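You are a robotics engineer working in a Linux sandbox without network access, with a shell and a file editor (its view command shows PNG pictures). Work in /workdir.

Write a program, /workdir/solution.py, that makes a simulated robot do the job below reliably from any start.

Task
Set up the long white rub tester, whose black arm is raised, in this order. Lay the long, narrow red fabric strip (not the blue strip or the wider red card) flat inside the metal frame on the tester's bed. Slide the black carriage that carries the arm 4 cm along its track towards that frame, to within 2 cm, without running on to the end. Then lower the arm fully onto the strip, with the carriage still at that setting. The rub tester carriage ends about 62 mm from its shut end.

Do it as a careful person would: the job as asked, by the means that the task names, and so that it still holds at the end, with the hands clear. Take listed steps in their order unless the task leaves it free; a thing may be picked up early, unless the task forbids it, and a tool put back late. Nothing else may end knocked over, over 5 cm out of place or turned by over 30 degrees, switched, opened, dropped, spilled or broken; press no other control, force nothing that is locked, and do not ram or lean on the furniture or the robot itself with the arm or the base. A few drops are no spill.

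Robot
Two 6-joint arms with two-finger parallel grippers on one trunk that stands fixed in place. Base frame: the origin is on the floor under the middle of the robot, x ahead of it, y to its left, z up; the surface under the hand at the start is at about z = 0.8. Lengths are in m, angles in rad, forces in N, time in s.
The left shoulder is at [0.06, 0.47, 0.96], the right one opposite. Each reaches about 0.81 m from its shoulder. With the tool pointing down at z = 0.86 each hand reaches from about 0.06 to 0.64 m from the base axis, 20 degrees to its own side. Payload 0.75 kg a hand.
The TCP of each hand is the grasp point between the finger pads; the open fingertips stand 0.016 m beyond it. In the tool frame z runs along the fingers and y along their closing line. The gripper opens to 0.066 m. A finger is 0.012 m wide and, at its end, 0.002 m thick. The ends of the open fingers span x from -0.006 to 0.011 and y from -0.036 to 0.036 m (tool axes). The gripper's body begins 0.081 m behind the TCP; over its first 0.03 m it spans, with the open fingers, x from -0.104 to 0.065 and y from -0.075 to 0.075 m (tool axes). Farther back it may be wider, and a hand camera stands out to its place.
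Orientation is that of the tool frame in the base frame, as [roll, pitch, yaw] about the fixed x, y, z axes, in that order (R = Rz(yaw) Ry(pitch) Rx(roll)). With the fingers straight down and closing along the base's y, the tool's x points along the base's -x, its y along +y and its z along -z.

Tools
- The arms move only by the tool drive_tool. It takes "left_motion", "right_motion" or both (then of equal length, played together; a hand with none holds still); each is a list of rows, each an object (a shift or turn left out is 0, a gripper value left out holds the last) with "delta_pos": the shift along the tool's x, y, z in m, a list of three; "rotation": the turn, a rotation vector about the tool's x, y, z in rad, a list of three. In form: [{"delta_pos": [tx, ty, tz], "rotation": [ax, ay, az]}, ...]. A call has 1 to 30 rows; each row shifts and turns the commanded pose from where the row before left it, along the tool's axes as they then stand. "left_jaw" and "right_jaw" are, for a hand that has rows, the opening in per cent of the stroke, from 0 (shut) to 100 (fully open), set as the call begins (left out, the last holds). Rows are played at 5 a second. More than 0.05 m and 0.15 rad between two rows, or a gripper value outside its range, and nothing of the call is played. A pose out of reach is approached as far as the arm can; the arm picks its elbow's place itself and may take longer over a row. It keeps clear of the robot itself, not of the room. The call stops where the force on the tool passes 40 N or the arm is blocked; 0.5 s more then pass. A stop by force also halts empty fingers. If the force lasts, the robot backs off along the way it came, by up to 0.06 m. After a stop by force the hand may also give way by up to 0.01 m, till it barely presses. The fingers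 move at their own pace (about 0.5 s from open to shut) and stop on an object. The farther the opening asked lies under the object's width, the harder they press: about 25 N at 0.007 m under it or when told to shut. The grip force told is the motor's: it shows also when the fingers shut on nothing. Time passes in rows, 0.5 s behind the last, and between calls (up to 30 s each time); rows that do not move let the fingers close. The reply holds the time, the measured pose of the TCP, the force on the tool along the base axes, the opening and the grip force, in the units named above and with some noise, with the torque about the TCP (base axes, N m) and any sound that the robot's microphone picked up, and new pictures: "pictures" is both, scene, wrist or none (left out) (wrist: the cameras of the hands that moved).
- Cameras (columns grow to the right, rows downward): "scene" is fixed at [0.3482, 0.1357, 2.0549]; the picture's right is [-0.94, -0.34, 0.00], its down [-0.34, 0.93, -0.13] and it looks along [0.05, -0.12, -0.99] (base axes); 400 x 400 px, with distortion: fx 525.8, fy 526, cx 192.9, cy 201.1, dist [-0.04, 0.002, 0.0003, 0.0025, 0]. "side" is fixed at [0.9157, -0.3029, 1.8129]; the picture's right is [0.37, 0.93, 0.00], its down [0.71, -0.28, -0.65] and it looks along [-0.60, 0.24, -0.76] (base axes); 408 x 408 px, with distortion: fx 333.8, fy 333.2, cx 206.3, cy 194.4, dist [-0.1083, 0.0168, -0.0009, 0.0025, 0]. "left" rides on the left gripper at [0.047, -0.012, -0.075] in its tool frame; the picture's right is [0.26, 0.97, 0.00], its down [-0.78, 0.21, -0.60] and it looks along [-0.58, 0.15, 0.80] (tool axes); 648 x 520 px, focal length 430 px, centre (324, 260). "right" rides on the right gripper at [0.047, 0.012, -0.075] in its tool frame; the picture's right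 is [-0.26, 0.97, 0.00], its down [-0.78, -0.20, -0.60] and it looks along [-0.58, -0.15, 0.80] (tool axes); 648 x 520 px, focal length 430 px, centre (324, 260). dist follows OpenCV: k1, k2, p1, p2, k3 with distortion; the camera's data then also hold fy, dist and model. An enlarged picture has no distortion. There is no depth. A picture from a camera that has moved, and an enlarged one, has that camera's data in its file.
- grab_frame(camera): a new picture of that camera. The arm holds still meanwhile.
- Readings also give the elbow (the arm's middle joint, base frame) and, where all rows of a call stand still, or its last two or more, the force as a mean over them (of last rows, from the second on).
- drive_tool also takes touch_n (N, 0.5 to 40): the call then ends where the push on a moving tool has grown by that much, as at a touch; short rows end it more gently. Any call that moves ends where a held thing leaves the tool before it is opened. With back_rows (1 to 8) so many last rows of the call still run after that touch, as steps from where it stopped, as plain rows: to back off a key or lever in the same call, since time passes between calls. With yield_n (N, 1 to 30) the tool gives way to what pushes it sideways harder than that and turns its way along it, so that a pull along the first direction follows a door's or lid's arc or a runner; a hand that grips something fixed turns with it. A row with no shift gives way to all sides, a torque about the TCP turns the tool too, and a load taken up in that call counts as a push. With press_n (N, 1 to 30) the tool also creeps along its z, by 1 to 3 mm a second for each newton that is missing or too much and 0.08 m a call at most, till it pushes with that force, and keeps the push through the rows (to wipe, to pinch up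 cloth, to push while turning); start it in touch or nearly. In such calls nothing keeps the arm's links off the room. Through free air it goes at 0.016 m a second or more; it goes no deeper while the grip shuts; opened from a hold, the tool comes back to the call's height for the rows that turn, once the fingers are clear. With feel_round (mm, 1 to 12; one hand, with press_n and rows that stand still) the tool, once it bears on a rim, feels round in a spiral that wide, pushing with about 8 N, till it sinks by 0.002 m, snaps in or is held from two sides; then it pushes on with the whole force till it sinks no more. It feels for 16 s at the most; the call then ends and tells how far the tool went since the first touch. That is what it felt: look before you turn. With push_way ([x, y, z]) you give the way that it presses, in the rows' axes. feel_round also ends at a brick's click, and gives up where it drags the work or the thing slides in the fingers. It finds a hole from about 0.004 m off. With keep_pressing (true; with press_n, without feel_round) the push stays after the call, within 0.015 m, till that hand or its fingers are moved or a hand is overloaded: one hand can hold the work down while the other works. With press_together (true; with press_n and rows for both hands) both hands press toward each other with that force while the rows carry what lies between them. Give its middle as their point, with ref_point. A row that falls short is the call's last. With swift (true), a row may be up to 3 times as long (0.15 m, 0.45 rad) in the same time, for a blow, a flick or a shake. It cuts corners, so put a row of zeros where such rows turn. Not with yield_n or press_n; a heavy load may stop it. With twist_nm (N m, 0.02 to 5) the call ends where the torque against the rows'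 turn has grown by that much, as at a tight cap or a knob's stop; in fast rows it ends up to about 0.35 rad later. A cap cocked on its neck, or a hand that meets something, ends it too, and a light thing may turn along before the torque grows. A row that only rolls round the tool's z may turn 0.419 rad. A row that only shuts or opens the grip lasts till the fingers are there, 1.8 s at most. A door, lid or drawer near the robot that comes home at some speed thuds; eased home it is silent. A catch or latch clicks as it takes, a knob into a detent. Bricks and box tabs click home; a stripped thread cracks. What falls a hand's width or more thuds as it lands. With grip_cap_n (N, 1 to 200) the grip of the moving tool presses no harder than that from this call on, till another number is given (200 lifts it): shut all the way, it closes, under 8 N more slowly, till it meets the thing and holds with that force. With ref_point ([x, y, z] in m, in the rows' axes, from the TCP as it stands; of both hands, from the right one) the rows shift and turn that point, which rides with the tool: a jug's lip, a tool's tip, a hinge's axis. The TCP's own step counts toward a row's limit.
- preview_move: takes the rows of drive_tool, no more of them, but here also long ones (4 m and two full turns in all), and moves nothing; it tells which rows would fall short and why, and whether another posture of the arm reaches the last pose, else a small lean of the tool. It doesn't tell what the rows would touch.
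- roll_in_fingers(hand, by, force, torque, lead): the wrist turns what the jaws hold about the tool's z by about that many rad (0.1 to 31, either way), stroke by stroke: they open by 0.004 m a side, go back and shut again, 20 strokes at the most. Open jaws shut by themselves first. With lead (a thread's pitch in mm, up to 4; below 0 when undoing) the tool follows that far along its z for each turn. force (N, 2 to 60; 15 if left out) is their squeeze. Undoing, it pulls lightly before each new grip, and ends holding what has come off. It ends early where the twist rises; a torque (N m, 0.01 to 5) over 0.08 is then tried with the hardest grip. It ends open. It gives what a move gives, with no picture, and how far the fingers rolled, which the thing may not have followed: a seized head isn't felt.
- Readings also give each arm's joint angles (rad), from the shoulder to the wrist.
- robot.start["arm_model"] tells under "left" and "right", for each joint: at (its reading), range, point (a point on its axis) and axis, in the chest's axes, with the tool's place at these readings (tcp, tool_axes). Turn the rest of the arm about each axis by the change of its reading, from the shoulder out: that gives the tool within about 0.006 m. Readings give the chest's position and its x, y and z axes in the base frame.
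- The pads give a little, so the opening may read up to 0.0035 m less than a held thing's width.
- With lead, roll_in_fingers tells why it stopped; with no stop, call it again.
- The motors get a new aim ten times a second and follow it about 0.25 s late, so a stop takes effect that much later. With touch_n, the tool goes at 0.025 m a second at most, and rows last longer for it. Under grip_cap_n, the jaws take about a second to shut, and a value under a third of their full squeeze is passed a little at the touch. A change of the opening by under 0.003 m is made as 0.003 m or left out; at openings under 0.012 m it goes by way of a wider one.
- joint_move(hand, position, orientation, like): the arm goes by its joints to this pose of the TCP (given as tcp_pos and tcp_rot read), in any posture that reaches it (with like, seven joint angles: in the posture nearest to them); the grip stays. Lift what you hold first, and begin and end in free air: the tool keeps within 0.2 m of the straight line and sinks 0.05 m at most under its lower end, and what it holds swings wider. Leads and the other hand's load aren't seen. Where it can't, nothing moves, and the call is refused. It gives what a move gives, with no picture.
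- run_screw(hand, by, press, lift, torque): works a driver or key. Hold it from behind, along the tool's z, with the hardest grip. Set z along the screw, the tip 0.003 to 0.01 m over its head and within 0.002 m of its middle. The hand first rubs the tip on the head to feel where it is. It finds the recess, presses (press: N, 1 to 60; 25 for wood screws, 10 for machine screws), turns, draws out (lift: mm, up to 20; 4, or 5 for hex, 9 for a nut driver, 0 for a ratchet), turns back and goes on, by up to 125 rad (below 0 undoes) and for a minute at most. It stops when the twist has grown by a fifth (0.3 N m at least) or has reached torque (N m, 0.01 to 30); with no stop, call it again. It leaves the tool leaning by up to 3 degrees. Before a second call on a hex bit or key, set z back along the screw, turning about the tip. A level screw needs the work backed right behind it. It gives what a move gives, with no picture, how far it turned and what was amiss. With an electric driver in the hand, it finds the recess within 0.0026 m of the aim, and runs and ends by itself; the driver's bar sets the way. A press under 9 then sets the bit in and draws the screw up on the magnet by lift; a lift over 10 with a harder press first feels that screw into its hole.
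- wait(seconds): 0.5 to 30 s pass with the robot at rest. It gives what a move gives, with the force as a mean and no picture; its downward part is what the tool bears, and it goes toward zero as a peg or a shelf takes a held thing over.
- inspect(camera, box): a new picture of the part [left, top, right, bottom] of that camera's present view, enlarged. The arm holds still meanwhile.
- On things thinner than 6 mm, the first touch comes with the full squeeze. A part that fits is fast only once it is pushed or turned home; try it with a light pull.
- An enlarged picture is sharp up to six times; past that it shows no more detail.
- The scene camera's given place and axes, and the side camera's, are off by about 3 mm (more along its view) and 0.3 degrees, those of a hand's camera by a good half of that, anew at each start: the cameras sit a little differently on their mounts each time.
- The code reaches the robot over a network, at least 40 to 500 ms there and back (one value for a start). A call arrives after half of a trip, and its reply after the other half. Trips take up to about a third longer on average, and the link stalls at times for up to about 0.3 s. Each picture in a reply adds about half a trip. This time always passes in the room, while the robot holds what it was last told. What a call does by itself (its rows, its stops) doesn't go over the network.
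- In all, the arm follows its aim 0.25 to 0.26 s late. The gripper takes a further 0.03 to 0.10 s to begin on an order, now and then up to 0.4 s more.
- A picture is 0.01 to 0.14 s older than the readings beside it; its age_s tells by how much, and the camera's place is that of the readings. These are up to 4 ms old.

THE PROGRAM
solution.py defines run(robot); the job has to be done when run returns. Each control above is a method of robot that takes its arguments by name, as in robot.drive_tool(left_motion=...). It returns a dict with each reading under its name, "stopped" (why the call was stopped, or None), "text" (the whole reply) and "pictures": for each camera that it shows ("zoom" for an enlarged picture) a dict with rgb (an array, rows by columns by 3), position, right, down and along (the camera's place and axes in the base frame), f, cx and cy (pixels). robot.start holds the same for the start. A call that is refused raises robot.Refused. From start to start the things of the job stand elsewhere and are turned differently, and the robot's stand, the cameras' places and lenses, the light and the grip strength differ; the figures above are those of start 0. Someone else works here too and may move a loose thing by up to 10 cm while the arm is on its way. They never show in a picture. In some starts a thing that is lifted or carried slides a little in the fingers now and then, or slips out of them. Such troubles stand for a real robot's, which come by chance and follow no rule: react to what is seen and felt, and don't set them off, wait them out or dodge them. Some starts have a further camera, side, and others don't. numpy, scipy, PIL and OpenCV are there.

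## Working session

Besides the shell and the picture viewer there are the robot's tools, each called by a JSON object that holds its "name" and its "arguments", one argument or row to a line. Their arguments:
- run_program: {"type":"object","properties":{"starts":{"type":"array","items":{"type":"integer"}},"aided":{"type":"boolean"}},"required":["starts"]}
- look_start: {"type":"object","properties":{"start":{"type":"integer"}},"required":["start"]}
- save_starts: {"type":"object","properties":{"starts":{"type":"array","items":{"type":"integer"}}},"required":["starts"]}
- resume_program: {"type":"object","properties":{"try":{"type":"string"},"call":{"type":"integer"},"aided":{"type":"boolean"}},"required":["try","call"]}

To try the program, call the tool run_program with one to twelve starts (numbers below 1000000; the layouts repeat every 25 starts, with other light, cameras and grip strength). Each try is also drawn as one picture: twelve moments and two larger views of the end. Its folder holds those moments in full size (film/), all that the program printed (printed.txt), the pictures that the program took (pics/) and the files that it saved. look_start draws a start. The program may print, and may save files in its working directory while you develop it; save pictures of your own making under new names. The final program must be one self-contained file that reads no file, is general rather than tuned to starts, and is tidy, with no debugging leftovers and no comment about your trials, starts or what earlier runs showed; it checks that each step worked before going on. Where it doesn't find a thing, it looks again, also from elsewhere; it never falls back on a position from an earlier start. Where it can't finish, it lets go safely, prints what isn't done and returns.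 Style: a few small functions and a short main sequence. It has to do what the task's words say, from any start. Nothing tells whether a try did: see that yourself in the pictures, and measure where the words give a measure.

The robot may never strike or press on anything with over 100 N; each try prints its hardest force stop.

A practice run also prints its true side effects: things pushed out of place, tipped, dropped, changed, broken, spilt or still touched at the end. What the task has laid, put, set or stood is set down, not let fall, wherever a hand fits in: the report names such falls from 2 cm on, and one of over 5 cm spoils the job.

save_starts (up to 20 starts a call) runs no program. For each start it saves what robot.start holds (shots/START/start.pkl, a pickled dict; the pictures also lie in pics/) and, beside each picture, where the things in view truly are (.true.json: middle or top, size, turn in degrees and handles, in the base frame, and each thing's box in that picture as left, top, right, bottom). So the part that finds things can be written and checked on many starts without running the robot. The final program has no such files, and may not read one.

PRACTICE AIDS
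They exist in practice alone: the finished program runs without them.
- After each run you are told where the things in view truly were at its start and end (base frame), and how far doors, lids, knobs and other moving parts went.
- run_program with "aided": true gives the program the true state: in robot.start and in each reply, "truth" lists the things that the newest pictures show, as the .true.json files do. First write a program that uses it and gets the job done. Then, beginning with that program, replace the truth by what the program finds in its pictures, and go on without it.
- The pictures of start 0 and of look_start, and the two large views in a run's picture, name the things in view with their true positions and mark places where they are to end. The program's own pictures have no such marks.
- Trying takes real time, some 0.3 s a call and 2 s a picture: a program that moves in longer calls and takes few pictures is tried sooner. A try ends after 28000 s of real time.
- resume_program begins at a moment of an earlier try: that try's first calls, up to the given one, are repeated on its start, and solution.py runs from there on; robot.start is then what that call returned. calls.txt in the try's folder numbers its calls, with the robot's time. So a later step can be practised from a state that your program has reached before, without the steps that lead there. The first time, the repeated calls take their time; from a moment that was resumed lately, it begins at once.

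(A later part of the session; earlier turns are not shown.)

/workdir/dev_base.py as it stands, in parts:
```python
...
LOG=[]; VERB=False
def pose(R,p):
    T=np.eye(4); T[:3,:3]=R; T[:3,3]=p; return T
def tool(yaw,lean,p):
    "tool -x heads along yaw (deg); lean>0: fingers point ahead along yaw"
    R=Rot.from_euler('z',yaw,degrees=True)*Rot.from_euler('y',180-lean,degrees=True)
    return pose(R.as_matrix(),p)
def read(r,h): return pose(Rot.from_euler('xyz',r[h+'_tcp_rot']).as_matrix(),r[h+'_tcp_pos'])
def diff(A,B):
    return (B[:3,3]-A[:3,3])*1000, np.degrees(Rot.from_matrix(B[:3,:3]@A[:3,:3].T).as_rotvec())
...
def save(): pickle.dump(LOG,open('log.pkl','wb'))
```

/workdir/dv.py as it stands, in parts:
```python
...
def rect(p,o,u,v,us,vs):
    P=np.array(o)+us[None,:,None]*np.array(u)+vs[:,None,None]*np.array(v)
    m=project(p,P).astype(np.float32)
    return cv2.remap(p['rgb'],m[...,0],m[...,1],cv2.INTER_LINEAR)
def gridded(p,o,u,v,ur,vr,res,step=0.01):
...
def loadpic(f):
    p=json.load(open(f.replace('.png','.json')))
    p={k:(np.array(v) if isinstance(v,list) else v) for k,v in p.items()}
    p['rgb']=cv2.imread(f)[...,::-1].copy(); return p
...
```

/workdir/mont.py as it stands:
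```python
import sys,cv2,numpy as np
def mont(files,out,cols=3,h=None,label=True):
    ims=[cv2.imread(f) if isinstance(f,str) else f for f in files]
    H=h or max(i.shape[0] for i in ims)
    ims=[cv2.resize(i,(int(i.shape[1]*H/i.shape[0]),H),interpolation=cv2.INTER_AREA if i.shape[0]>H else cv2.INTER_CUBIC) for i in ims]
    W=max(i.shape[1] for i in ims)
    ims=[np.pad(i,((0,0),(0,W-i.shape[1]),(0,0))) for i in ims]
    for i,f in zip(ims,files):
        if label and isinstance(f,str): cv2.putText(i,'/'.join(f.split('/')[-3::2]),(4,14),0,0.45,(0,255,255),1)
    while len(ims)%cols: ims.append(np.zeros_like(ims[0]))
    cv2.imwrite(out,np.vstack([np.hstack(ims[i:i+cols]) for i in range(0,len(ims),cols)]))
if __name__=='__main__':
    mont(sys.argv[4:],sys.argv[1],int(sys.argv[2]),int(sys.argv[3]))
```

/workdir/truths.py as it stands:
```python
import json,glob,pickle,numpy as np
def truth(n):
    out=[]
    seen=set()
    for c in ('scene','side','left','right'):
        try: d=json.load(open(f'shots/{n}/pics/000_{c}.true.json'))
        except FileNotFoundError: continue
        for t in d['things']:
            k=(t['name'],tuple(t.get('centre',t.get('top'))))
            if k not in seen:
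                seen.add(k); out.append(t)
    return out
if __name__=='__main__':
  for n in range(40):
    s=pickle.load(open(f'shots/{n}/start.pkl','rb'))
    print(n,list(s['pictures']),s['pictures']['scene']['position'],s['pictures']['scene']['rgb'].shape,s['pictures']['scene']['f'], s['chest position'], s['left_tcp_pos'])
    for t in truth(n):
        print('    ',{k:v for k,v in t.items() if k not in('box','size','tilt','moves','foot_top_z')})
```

View /workdir/v/a.png

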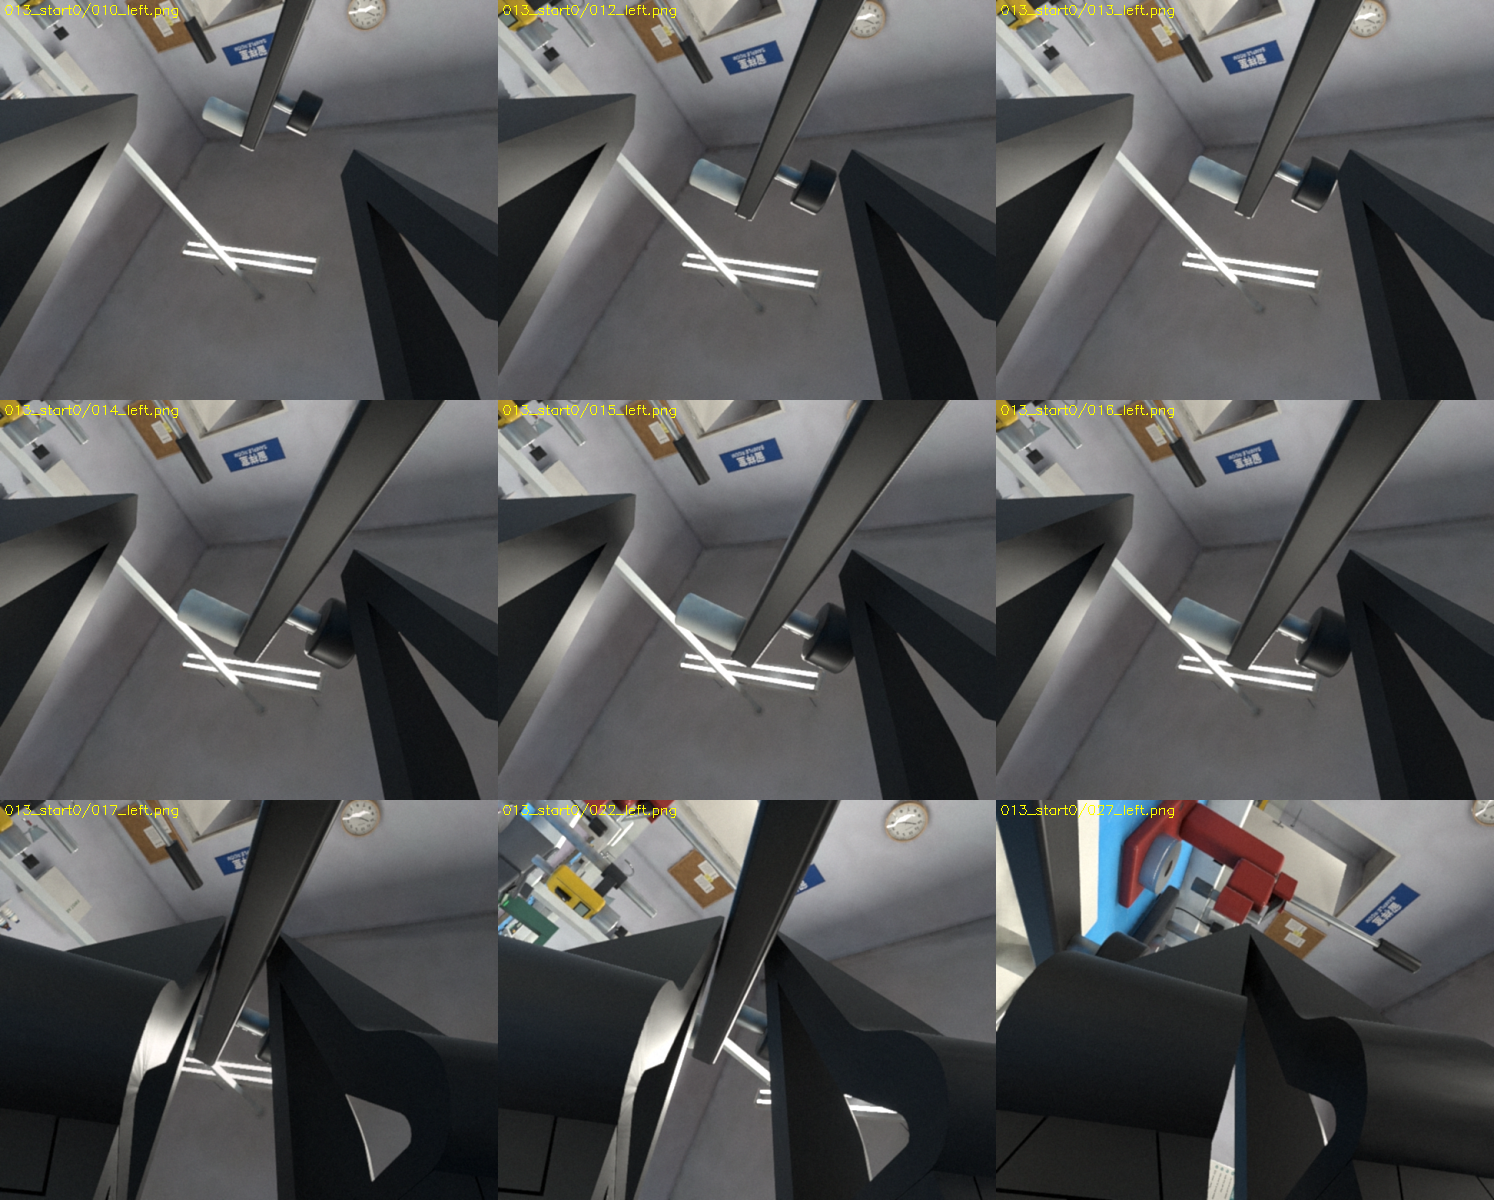

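View /workdir/v/b.png

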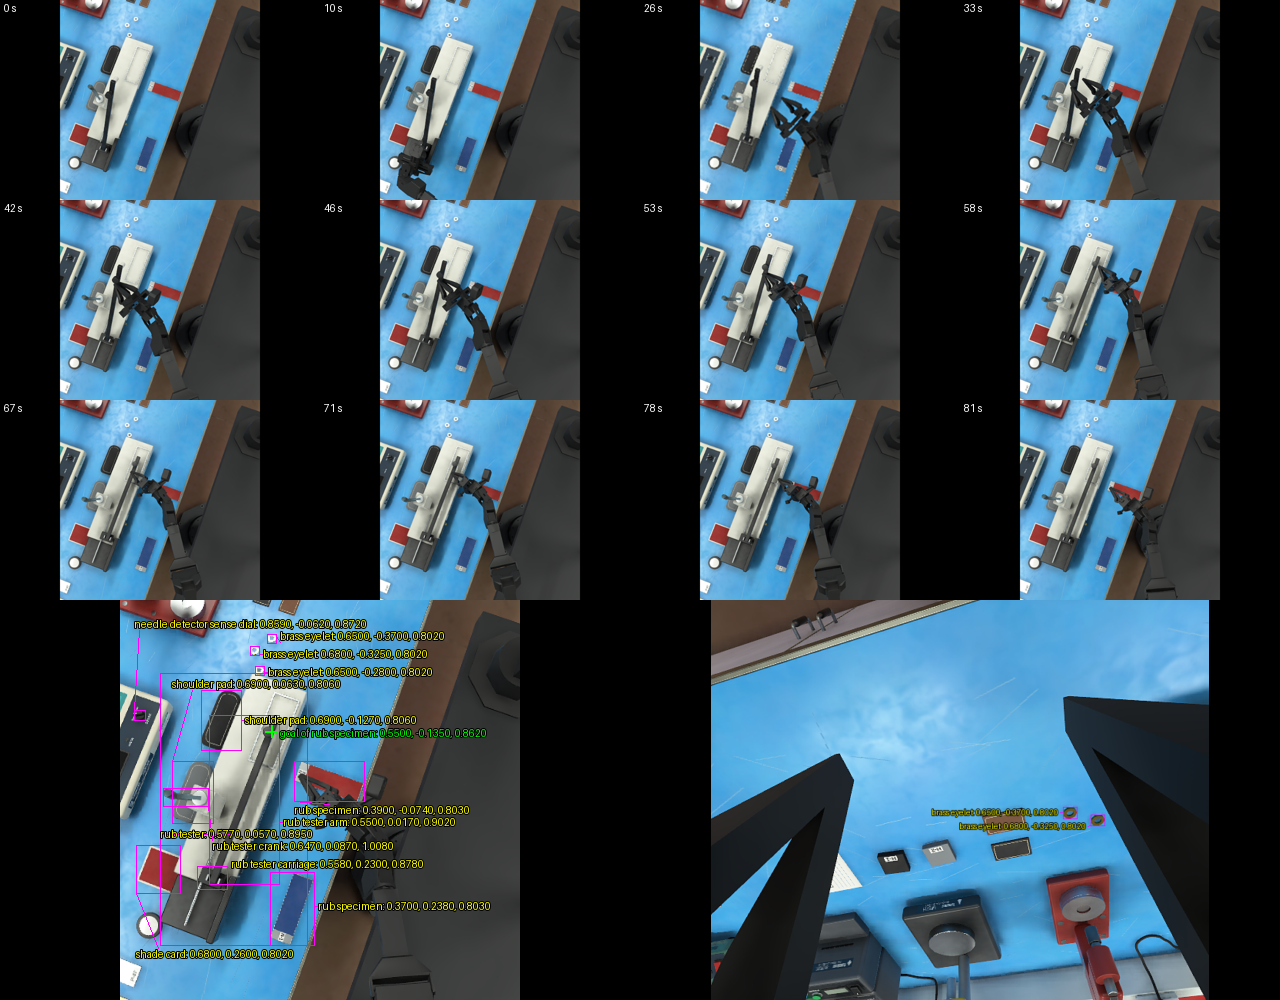

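```bash
cd /workdir; cat > hand.py <<'E'
class Hand:
    def __init__(s,robot,h):
        s.robot,s.h=robot,h; s.take(robot.start); s.cmd=s.T.copy()
    def take(s,r,tag='',T=None):
        s.r=r; s.T=read(r,s.h); LOG.append((tag,s.h,T,r))
        return r
    def go(s,T,step=0.03,turn=0.12,still=2,jaw=None,pic=None,tag='',**kw):
        A=s.cmd; d=T[:3,3]-A[:3,3]; w=Rot.from_matrix(A[:3,:3].T@T[:3,:3]).as_rotvec()
        n=int(np.clip(np.ceil(max(np.linalg.norm(d)/step,np.linalg.norm(w)/turn)),1,30-still))
        rows=[{'delta_pos':((A[:3,:3]@Rot.from_rotvec(w*i/n).as_matrix()).T@d/n).tolist(),'rotation':(w/n).tolist()} for i in range(n)]
        a=dict(kw); a[s.h+'_motion']=rows+[{'delta_pos':[0,0,0]}]*still
        if jaw is not None: a[s.h+'_jaw']=jaw
        if pic: a['pictures']=pic
        r=s.take(s.robot.drive_tool(**a),tag,T); s.cmd=T.copy()
        if r['stopped'] or 'out of reach' in r['text']: s.cmd=s.T.copy(); print('STOP',r['stopped'])
        return r
    def to(s,T,n=1,tol=1.5,up=0.008,**k):
        for i in range(n):
            e=diff(s.T,s.cmd); C=T.copy()
            if np.linalg.norm(T[:3,3]-s.T[:3,3])<0.045:
                d=np.clip(e[0]/1000,-0.015,[0.015,0.015,up])
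                C[:3,3]+=d; C[:3,:3]=Rot.from_rotvec(np.radians(e[1])*0.7).as_matrix()@T[:3,:3]
            s.go(C,**k)
            if np.linalg.norm(diff(T,s.T)[0])<tol: break
def tip(yaw,lean,p):
    T=tool(yaw,lean,p); T[:3,3]-=0.016*T[:3,2]; return T
def shift(T,d):
    T=T.copy(); T[:3,3]+=d; return T
E
cat > exp.py <<'E'
def grip(H,a,r,psi,th,back=0):
    R0=Rot.from_euler('y',th,degrees=True).as_matrix()@Rot.from_euler('z',-psi,degrees=True).as_matrix()@np.array([[0,0,1],[1,0,0],[0,1,0.]])
    Rx=Rot.from_euler('x',-a,degrees=True).as_matrix()
    return pose(Rx@R0,H+Rx@([0,-r,0]-back*R0[:,2]))
def now(r):
    tr=r.get('truth') or []
    tr=tr['things'] if isinstance(tr,dict) else tr
    return [t.get('now') for t in tr if t['name'] in('rub tester carriage','rub tester arm')]
def rep(L,T,tag):
    e=diff(T,L.T)
    print(tag,now(L.r),np.round(e[0]),np.round(diff(L.T,L.cmd)[0]),'F',np.round(L.r['left_wrist_force']),L.r['left_gripper_width'],L.r['stopped'] or '',*[l for l in L.r['text'].split('\n') if 'sound' in l or 'hear' in l])
def run(robot):
    L=Hand(robot,'left')
    L.to(tip(-90,35,[0.555,0.36,0.96]),jaw=0)
    L.to(tip(-90,35,[0.555,0.32,0.90]))
    L.to(tip(-90,35,[0.555,0.31,0.882]),n=2)
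    for y in (0.28,0.253):
        T=tip(-90,35,[0.555,y,0.882]); L.to(T,step=0.005,pic='scene')
    L.to(tip(-90,35,[0.555,0.30,0.92]))
    L.to(tip(-90,35,[0.45,0.33,1.05]),pic='scene'); rep(L,L.T,'pushed')
    H=np.array([.55,.271+.0216-now(L.r)[0],.904])
    g=lambda a,back=-0.01: grip(H,a,0.27,20,18,back)
    L.to(tool(0,30,[.40,.15,1.1]))
    L.to(g(49.2,0.10),jaw=100)
    L.to(g(49.2,0.03),n=2)
    L.to(g(49.2),n=3,pic='wrist')
    L.go(L.cmd,still=3,jaw=0,pic='both'); rep(L,g(49.2),'shut')
    for a in [46,42,37,31,25,18,11,6,3,1,-1,-3]:
        T=g(a); T[0,3]=L.T[0,3]
        L.to(T,step=0.006,up=0.02,pic='both' if a in(1,) else 'scene'); rep(L,g(a),a)
    L.go(shift(L.T,[0,0,0.008]),still=3,jaw=55,pic='both'); rep(L,g(0),'open')
    L.go(shift(L.cmd,[-0.025,0,0.015]),step=0.006,pic='scene'); rep(L,g(0),'out')
    L.go(shift(L.cmd,[-0.025,0,0.008]),step=0.006,pic='scene'); rep(L,g(0),'out')
    L.go(shift(L.cmd,[-0.06,0.03,0.08]),pic='scene')
    save()
E
cat dev_base.py hand.py exp.py > solution.py
```

```text
(no output)
```

{"name": "run_program", "arguments": {
  "starts": [0,1,3],
  "aided": true
}}

```text
start 0: the program ran to its end; ended at 74 s after 31 calls; force stops 0; side effects: none; picture: runs/014_start0/film.png
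truly, at the start (base frame, m): rub specimen middle [0.39, -0.074, 0.803], turned 0.0 degrees; rub tester bed top [0.55, -0.135, 0.862], turned -90.0 degrees; rub tester carriage middle [0.558, 0.271, 0.878], slid to 0.0216 (shut 0.0, open 0.102); rub tester arm middle [0.55, 0.132, 1.066], turned to 49.2 degrees (shut -1.0, open 50.0); rub specimen middle [0.37, 0.238, 0.803], turned 90.0 degrees
truly, at the end (base frame, m): rub specimen middle [0.39, -0.074, 0.803], turned 0.0 degrees; rub tester bed top [0.55, -0.135, 0.862], turned -90.0 degrees; rub tester carriage middle [0.558, 0.228, 0.878], slid to 0.0641 (shut 0.0, open 0.102); rub tester arm middle [0.55, 0.015, 0.902], turned to -0.6 degrees (shut -1.0, open 50.0); rub tester middle [0.577, 0.057, 0.895], turned -90.0 degrees; rub tester crank middle [0.646, 0.088, 1.008], turned to 106.4 degrees (shut 0.0, open 360.0); shoulder pad middle [0.69, 0.063, 0.806]; shoulder pad middle [0.69, -0.127, 0.806]; rub specimen middle [0.37, 0.238, 0.803], turned 90.0 degrees; brass eyelet middle [0.65, -0.28, 0.802], turned 90.0 degrees; shade card middle [0.68, 0.26, 0.802], turned -90.0 degrees; brass eyelet middle [0.68, -0.325, 0.802], turned 90.0 degrees; needle detector sense dial middle [0.859, -0.062, 0.872], turned to 0.0 degrees (shut 0.0, open 60.0); brass eyelet middle [0.65, -0.37, 0.802], turned 90.0 degrees
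truly, parts that move: rub tester carriage slides from 0 (shut) to 102 (open) mm: 21.6 at the start, 21.6 to 64.9 on the way, 64.1 at the end; rub tester arm turns from -1 (shut) to 50 (open) degrees: 49.2 at the start, -0.6 to 49.2 on the way, -0.6 at the end; rub tester crank turns from 0 (shut) to 360 (open) degrees: 55.1 at the start, 55.1 to 106.7 on the way, 106.4 at the end; plating gauge power switch turns from -7 (shut) to 7 (open) degrees: -7 at the start, -7 to -7 on the way, -7 at the end; needle detector power switch turns from -7 (shut) to 7 (open) degrees: -7 at the start, -7 to -7 on the way, -7 at the end; needle detector sense dial turns from 0 (shut) to 60 (open) degrees: 0 at the start, 0 to 0 on the way, 0 at the end; eyelet press ram slides from 0 (shut) to 42 (open) mm: -0 at the start, -0 to -0 on the way, -0 at the end
pushed [0.0618, 49.2] [0. 0. 0.] [-4.  1.  8.] F [17. -2.  2.] 0.0 
shut [0.062, 47.1] [6. 5. 3.] [-3. -4.  2.] F [0. 4. 3.] 0.0136 
46 [0.0611, 42.6] [ 6.  1. -3.] [-3. -5.  5.] F [-8. 11.  0.] 0.0136 
42 [0.0574, 36.9] [  5.  -1. -11.] [-3. -3. 16.] F [-10.  13.   0.] 0.0136 
37 [0.0595, 33.2] [ 6. -0. -8.] [-3. -3. 24.] F [-12.  14.   0.] 0.0136 
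31 [0.0613, 28.6] [ 6.  2. -5.] [-3. -5. 25.] F [-16.  19.   0.] 0.0133 
25 [0.0641, 23.3] [ 6.  0. -4.] [-3. -5. 24.] F [-14.  18.   0.] 0.0133 
18 [0.0649, 16.7] [ 5. -1. -4.] [-2. -5. 24.] F [-12.  20.  -1.] 0.0131 
11 [0.0637, 10.6] [ 5.  1. -2.] [-2. -6. 22.] F [-12.  16.  -0.] 0.0131 
6 [0.0635, 5.8] [ 5.  1. -3.] [-2. -7. 23.] F [-11.  20.  -1.] 0.0131 
3 [0.0644, 2.9] [ 5. -0. -3.] [-2. -7. 23.] F [-13.  22.   0.] 0.0131 
1 [0.0646, 1.0] [ 5. -0. -4.] [-2. -6. 24.] F [-14.  22.   1.] 0.0131 
-1 [0.0639, -0.6] [ 4.  0. -2.] [-1. -6. 22.] F [-12.  16.  -1.] 0.0129 
-3 [0.0642, -0.6] [ 4. -1.  7.] [-1. -6. 13.] F [-11.  18.   2.] 0.0129 
open [0.0638, -0.6] [ 4.  1. -9.] [-0. -1. 10.] F [ 3. -6. -1.] 0.0359 
out [0.0641, -0.6] [-19.   4. -14.] [-2. -4. 30.] F [ 14. -18.  -7.] 0.0361 
out [0.0641, -0.6] [-46.   4.  -6.] [-0. -4. 30.] F [  9. -15.  -8.] 0.0359

start 1: the program ran to its end; ended at 64 s after 30 calls; force stops 2, the hardest at 49 N; side effects: crock arm is still touched; picture: runs/014_start1/film.png
truly, at the start (base frame, m): rub specimen middle [0.352, -0.139, 0.803], turned -79.0 degrees; rub tester bed top [0.55, -0.135, 0.862], turned -90.0 degrees; rub tester carriage middle [0.558, 0.271, 0.878], slid to 0.0216 (shut 0.0, open 0.102); rub tester arm middle [0.55, 0.132, 1.066], turned to 49.2 degrees (shut -1.0, open 50.0)
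truly, at the end (base frame, m): rub specimen middle [0.352, -0.139, 0.803], turned -79.0 degrees; rub tester bed top [0.55, -0.135, 0.862], turned -90.0 degrees; rub tester carriage middle [0.558, 0.293, 0.878], slid to -0.0 (shut 0.0, open 0.102); rub tester arm middle [0.55, 0.079, 0.902], turned to -0.6 degrees (shut -1.0, open 50.0); rub tester middle [0.577, 0.058, 0.895], turned -90.0 degrees; rub tester crank middle [0.623, 0.053, 1.008], turned to 6.0 degrees (shut 0.0, open 360.0); shoulder pad middle [0.69, 0.063, 0.806]; rub specimen middle [0.37, 0.053, 0.803], turned 90.0 degrees; shoulder pad middle [0.69, -0.127, 0.806]; shade card middle [0.68, 0.26, 0.802], turned -90.0 degrees; needle detector sense dial middle [0.859, -0.062, 0.872], turned to 0.0 degrees (shut 0.0, open 60.0); needle detector power switch middle [0.867, 0.143, 0.867], turned to -7.0 degrees (shut -7.0, open 7.0); brass eyelet middle [0.68, -0.325, 0.802], turned 90.0 degrees; calibration tile middle [0.67, 0.39, 0.806], turned 90.0 degrees; brass eyelet middle [0.65, -0.37, 0.802], turned 90.0 degrees; needle detector middle [0.98, 0.03, 0.83], turned -90.0 degrees
truly, parts that move: rub tester carriage slides from 0 (shut) to 102 (open) mm: 21.6 at the start, -0 to 68.5 on the way, -0 at the end; rub tester arm turns from -1 (shut) to 50 (open) degrees: 49.2 at the start, -0.6 to 49.2 on the way, -0.6 at the end; colour meter read button slides from 0 (shut) to 3 (open) mm: -0 at the start, -0 to -0 on the way, -0 at the end; rub tester crank turns from 0 (shut) to 360 (open) degrees: 55.1 at the start, 6 to 111 on the way, 6 at the end; colour meter power switch turns from -7 (shut) to 7 (open) degrees: -7 at the start, -7 to -7 on the way, -7 at the end; plating gauge power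 switch turns from -7 (shut) to 7 (open) degrees: -7 at the start, -7 to -7 on the way, -7 at the end; needle detector power switch turns from -7 (shut) to 7 (open) degrees: -7 at the start, -7 to -7 on the way, -7 at the end; needle detector sense dial turns from 0 (shut) to 60 (open) degrees: 0 at the start, 0 to 0 on the way, 0 at the end
pushed [0.059, 49.2] [0. 0. 0.] [-3.  0.  9.] F [12. -1. -2.] 0.0 
shut [0.06, 49.1] [ 3.  2. -0.] [ 1. -0.  4.] F [-9.  9.  2.] 0.0123 
46 [0.0685, 48.6] [3. 3. 9.] [ 1. -3. -5.] F [-16.  14.   1.] 0.0123 
42 [0.055, 38.7] [  3.  -2. -11.] [ 1. -1.  6.] F [-10.  11.   0.] 0.0125 
37 [0.0564, 34.6] [ 4.  1. -9.] [-0. -2. 15.] F [-17.  19.   0.] 0.0127 
31 [0.0616, 30.2] [ 4.  1. -3.] [-0. -2. 18.] F [-17.  19.  -0.] 0.0127 
25 [0.0625, 24.4] [ 4.  1. -1.] [-1. -4. 19.] F [-14.  19.   0.] 0.0125 
18 [0.0656, 17.4] [ 4. -1. -1.] [-1. -3. 19.] F [-15.  22.  -0.] 0.0125 
11 [0.0645, 10.8] [4. 1. 2.] [-1. -4. 18.] F [-13.  19.   0.] 0.0125 
6 [0.0645, 5.2] [ 5.  1. -1.] [-1. -5. 18.] F [-13.  20.   1.] 0.0125 
3 [0.0643, 2.4] [5. 1. 1.] [-1. -6. 18.] F [-11.  20.   1.] 0.0125 
1 [0.0665, 0.1] [ 5. -1. -1.] [-1. -5. 18.] F [-13.  19.   1.] 0.0125 
-1 [0.0664, -0.6] [ 5. -0.  5.] [-1. -4. 13.] F [-14.  22.   2.] 0.0125 
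-3 [0.0682, -0.6] [ 5. -3. 15.] [-1. -1. -2.] F [-10.  14.   7.] 0.0123 
open [0.068, -0.6] [ 4. -1. -6.] [ 1. -1. 15.] F [-1.  3. -1.] 0.0362 
out [0.0572, -0.6] [-6. 11. -6.] [-14. -13.  30.] F [ 27. -21. -11.] 0.0365 
STOP stopped in row 4 (left hand): the force on the tool passed its limit at 40 N (the readings are from after the stop); the commanded pose is now the measured one
out [0.046, -0.6] [-6. 22. -6.] [0. 0. 0.] F [-5.  7.  2.] 0.036 stopped in row 4 (left hand): the force on the tool passed its limit at 40 N (the readings are from after the stop); the commanded pose is now the measured one
STOP stopped in row 4 (left hand): the force on the tool passed its limit at 49 N (the readings are from after the stop); the commanded pose is now the measured one

start 3: the program ran to its end; ended at 67 s after 31 calls; force stops 2, the hardest at 54 N; side effects: crock arm is still touched; picture: runs/014_start3/film.png
truly, at the start (base frame, m): rub specimen middle [0.378, -0.199, 0.803], turned -165.0 degrees; rub tester bed top [0.55, -0.135, 0.862], turned -90.0 degrees; rub tester carriage middle [0.558, 0.271, 0.878], slid to 0.0216 (shut 0.0, open 0.102); rub tester arm middle [0.55, 0.132, 1.066], turned to 49.2 degrees (shut -1.0, open 50.0)
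truly, at the end (base frame, m): rub specimen middle [0.378, -0.199, 0.803], turned -165.0 degrees; rub tester bed top [0.55, -0.135, 0.862], turned -90.0 degrees; rub tester carriage middle [0.558, 0.293, 0.878], slid to -0.0 (shut 0.0, open 0.102); rub tester arm middle [0.55, 0.079, 0.902], turned to -0.6 degrees (shut -1.0, open 50.0); rub tester middle [0.577, 0.058, 0.895], turned -90.0 degrees; rub tester crank middle [0.622, 0.053, 1.008], turned to 5.4 degrees (shut 0.0, open 360.0); shoulder pad middle [0.69, 0.063, 0.806]; rub specimen middle [0.37, 0.121, 0.803], turned 90.0 degrees; shoulder pad middle [0.69, -0.127, 0.806]; shade card middle [0.68, 0.26, 0.802], turned -90.0 degrees; needle detector sense dial middle [0.859, -0.062, 0.872], turned to 0.0 degrees (shut 0.0, open 60.0); brass eyelet middle [0.65, -0.28, 0.802], turned 90.0 degrees; needle detector power switch middle [0.867, 0.143, 0.867], turned to -7.0 degrees (shut -7.0, open 7.0); brass eyelet middle [0.68, -0.325, 0.802], turned 90.0 degrees; calibration tile middle [0.67, 0.39, 0.806], turned 90.0 degrees; brass eyelet middle [0.65, -0.37, 0.802], turned 90.0 degrees
truly, parts that move: rub tester carriage slides from 0 (shut) to 102 (open) mm: 21.6 at the start, 0 to 62.9 on the way, -0 at the end; rub tester arm turns from -1 (shut) to 50 (open) degrees: 49.2 at the start, -0.6 to 49.3 on the way, -0.6 at the end; rub tester crank turns from 0 (shut) to 360 (open) degrees: 55.1 at the start, 5.4 to 104.4 on the way, 5.4 at the end; colour meter read button slides from 0 (shut) to 3 (open) mm: -0 at the start, -0 to -0 on the way, -0 at the end; colour meter power switch turns from -7 (shut) to 7 (open) degrees: -7 at the start, -7 to -7 on the way, -7 at the end; plating gauge power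 switch turns from -7 (shut) to 7 (open) degrees: -7 at the start, -7 to -7 on the way, -7 at the end; needle detector power switch turns from -7 (shut) to 7 (open) degrees: -7 at the start, -7 to -7 on the way, -7 at the end; needle detector sense dial turns from 0 (shut) to 60 (open) degrees: 0 at the start, 0 to 0 on the way, 0 at the end
pushed [0.0572, 49.2] [0. 0. 0.] [-5.  1. 10.] F [19. -2.  3.] 0.0 
shut [0.0563, 49.3] [ 1. -1. -2.] [2. 2. 8.] F [-4.  4.  0.] 0.0113 
46 [0.0574, 47.6] [2. 4. 3.] [ 1. -2.  5.] F [-14.  15.   0.] 0.0115 
42 [0.0469, 37.9] [  2.  -2. -16.] [ 1.  1. 21.] F [-14.  15.   0.] 0.0113 
37 [0.0523, 35.4] [ 2.  1. -7.] [ 1.  0. 27.] F [-20.  20.  -4.] 0.0113 
31 [0.0539, 29.4] [ 2.  1. -7.] [ 0. -0. 27.] F [-18.  20.  -1.] 0.0113 
25 [0.0541, 23.5] [ 3.  2. -6.] [ 0. -2. 26.] F [-14.  18.  -0.] 0.0113 
18 [0.0572, 16.5] [ 3.  0. -6.] [ 0. -3. 26.] F [-17.  22.  -0.] 0.0115 
11 [0.0571, 9.4] [ 3.  2. -5.] [-0. -4. 25.] F [-15.  21.  -1.] 0.0113 
6 [0.0577, 4.3] [ 3.  2. -6.] [-0. -6. 26.] F [-15.  23.   0.] 0.0113 
3 [0.0591, 1.3] [ 3.  1. -5.] [-0. -7. 25.] F [-17.  24.   1.] 0.0113 
1 [0.0618, -0.6] [ 3. -1. -4.] [-0. -6. 24.] F [-10.  14.   0.] 0.0113 
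-1 [0.0629, -0.6] [ 3. -3.  5.] [-0. -3. 15.] F [-12.  19.   2.] 0.0115 
-3 [0.0621, -0.6] [ 4. -2. 15.] [-1. -1.  0.] F [-13.  17.   6.] 0.0118 
open [0.0622, -0.6] [ 3. -0. -3.] [ 0. -1. 12.] F [-11.  14.   3.] 0.0368 
out [0.0556, -0.6] [-11.   9.  -6.] [-10. -11.  29.] F [ 23. -21. -10.] 0.0372 
STOP stopped in row 4 (left hand): the force on the tool passed its limit at 40 N (the readings are from after the stop); the commanded pose is now the measured one
out [0.0406, -0.6] [-11.  23.  -6.] [0. 0. 0.] F [-7. 11.  1.] 0.037 stopped in row 4 (left hand): the force on the tool passed its limit at 40 N (the readings are from after the stop); the commanded pose is now the measured one
STOP stopped in row 3 (left hand): the force on the tool passed its limit at 54 N (the readings are from after the stop); the commanded pose is now the measured one
```

```bash
cd /workdir; ls runs/014_start1/pics | grep png | tr '\n' ' '; python3 - <<'E'
import cv2,glob
from mont import mont
o=[]
for s in (0,1,3):
    f=sorted(glob.glob(f'runs/014_start{s}/pics/0*_left.png'))
    o+=[f[-2],f[-1]]
    o.append(sorted(glob.glob(f'runs/014_start{s}/film/*.png'))[-1])
mont(o,'v/a.png',3,440)
E
```

```text
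000_left.png 000_right.png 000_scene.png 000_side.png 005_scene.png 006_scene.png 008_scene.png 014_left.png 015_left.png 017_left.png 017_scene.png 018_scene.png 019_scene.png 020_scene.png 021_scene.png 022_scene.png 023_scene.png 024_scene.png 025_scene.png 026_scene.png 027_left.png 027_scene.png 028_scene.png 029_scene.png 030_left.png 030_scene.png 031_scene.png 032_scene.png 033_scene.png 
```

View /workdir/v/a.png

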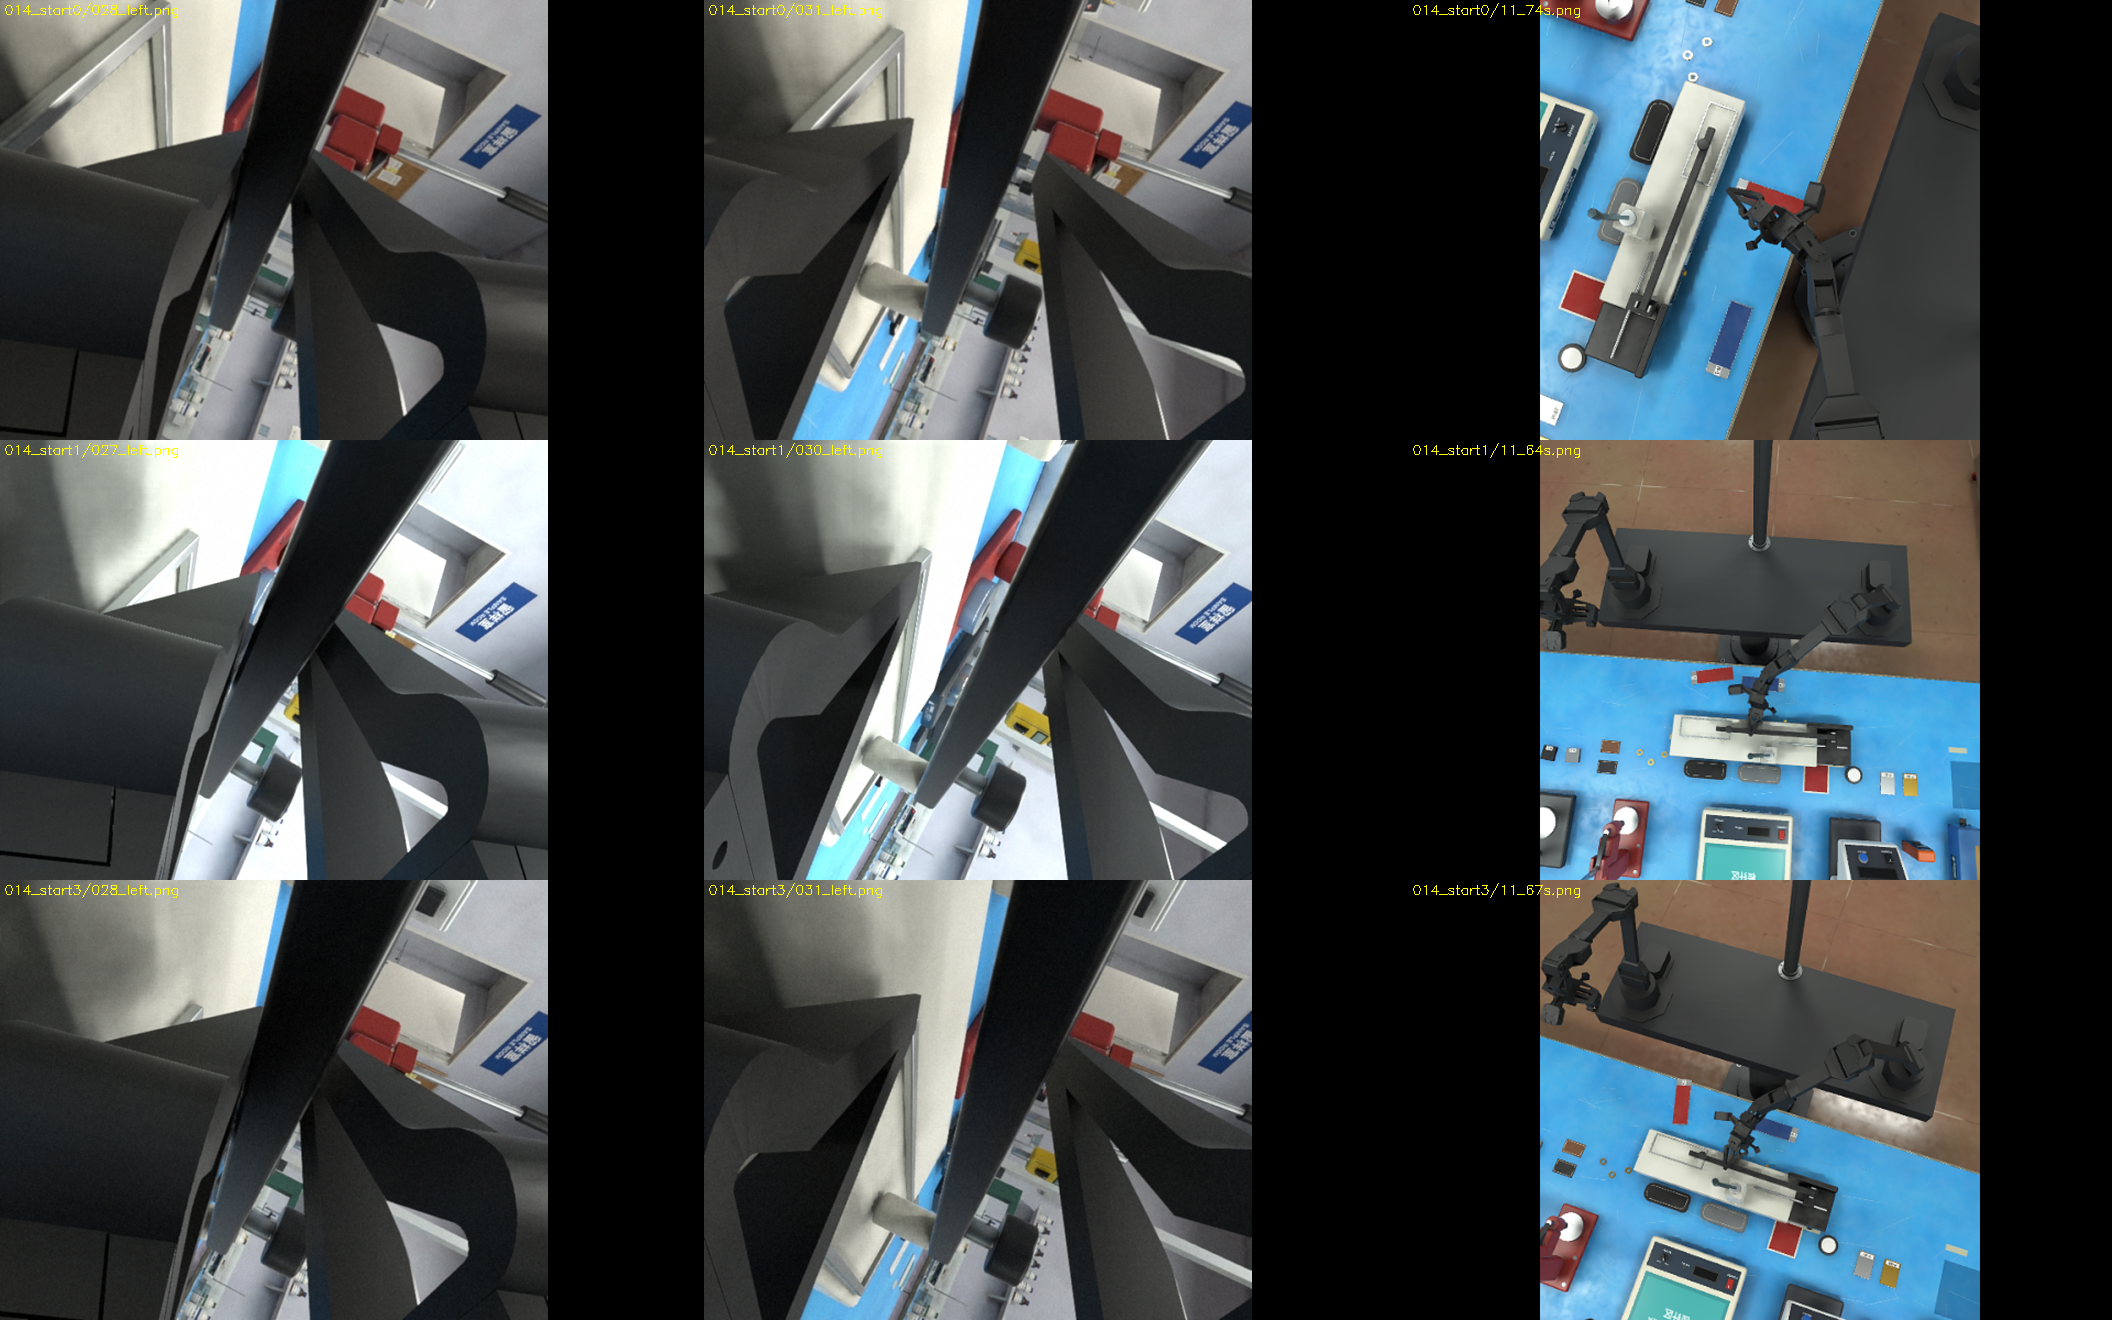

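```bash
cd /workdir; python3 - <<'E'
from dv import *
ims=[]
L=pickle.load(open('runs/014_start1/log.pkl','rb'))
e=[l for l in L if l[3].get('pictures',{}).get('left') is not None]
for l in (e[0],e[-1]):
    r=l[3]; p=r['pictures']['left']; T=read(r,'left')
    g=gridded(p,T[:3,3]+0.008*T[:3,0],T[:3,1],-T[:3,2],(-0.07,0.07),(-0.03,0.07),0.0002)
    ims.append(cv2.convertScaleAbs(g,alpha=1.6))
    print(r['left_gripper_width'])
mont(ims,'v/a.png',2)
E
```

```text
0.066
0.0362
```

View /workdir/v/a.png

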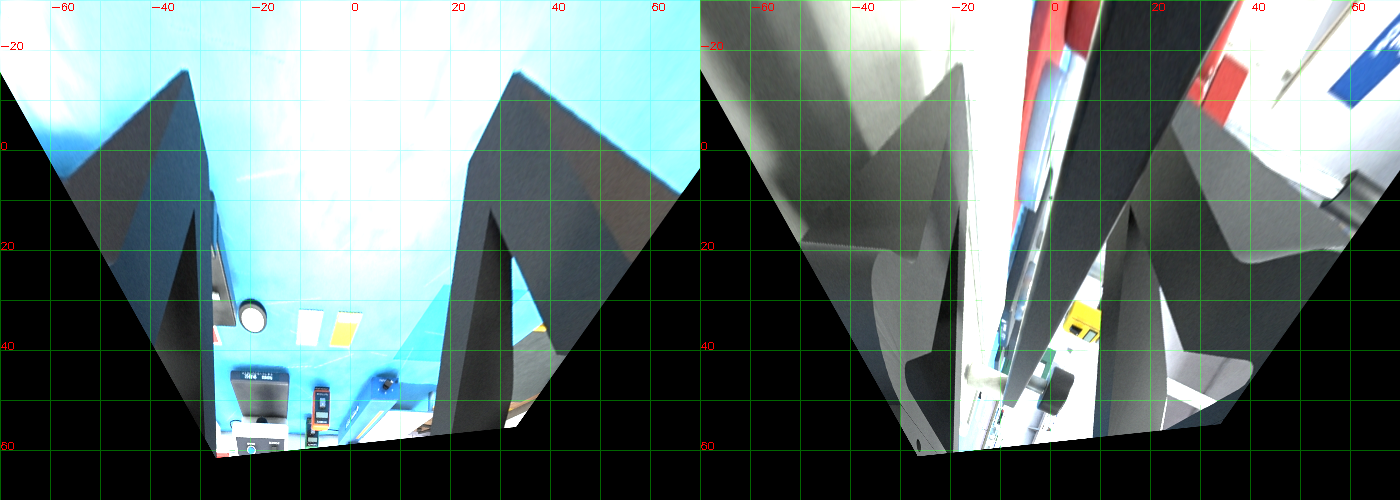

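```bash
cd /workdir; python3 - <<'E'
from dv import *
from truths import truth
ims=[]
for n in (1,3,8,12,14,16,17,21):
    t=truth(n); bed=np.array([x for x in t if x['name']=='rub tester bed'][0]['top'])
    s=[x for x in t if x['name']=='rub specimen'][0]; a=np.radians(s['yaw'])
    p=loadpic(f'runs/006_start{n}/pics/001_zoom.png')
    A=rect(p,bed+[0,0,.003],[0,1,0],[1,0,0],np.arange(-.125,.11,.0004),np.arange(-.052,.05,.0004))
    p=loadpic(f'runs/006_start{n}/pics/005_zoom.png')
    B=rect(p,np.array(s['centre'])+[0,0,.003],[np.cos(a),np.sin(a),0],[-np.sin(a),np.cos(a),0],np.arange(-.1,.1,.0004),np.arange(-.052,.05,.0004))
    ims.append(np.hstack([A,B])[...,::-1].copy())
mont(ims,'v/a.png',2,200)
E
```

```text
(no output)
```

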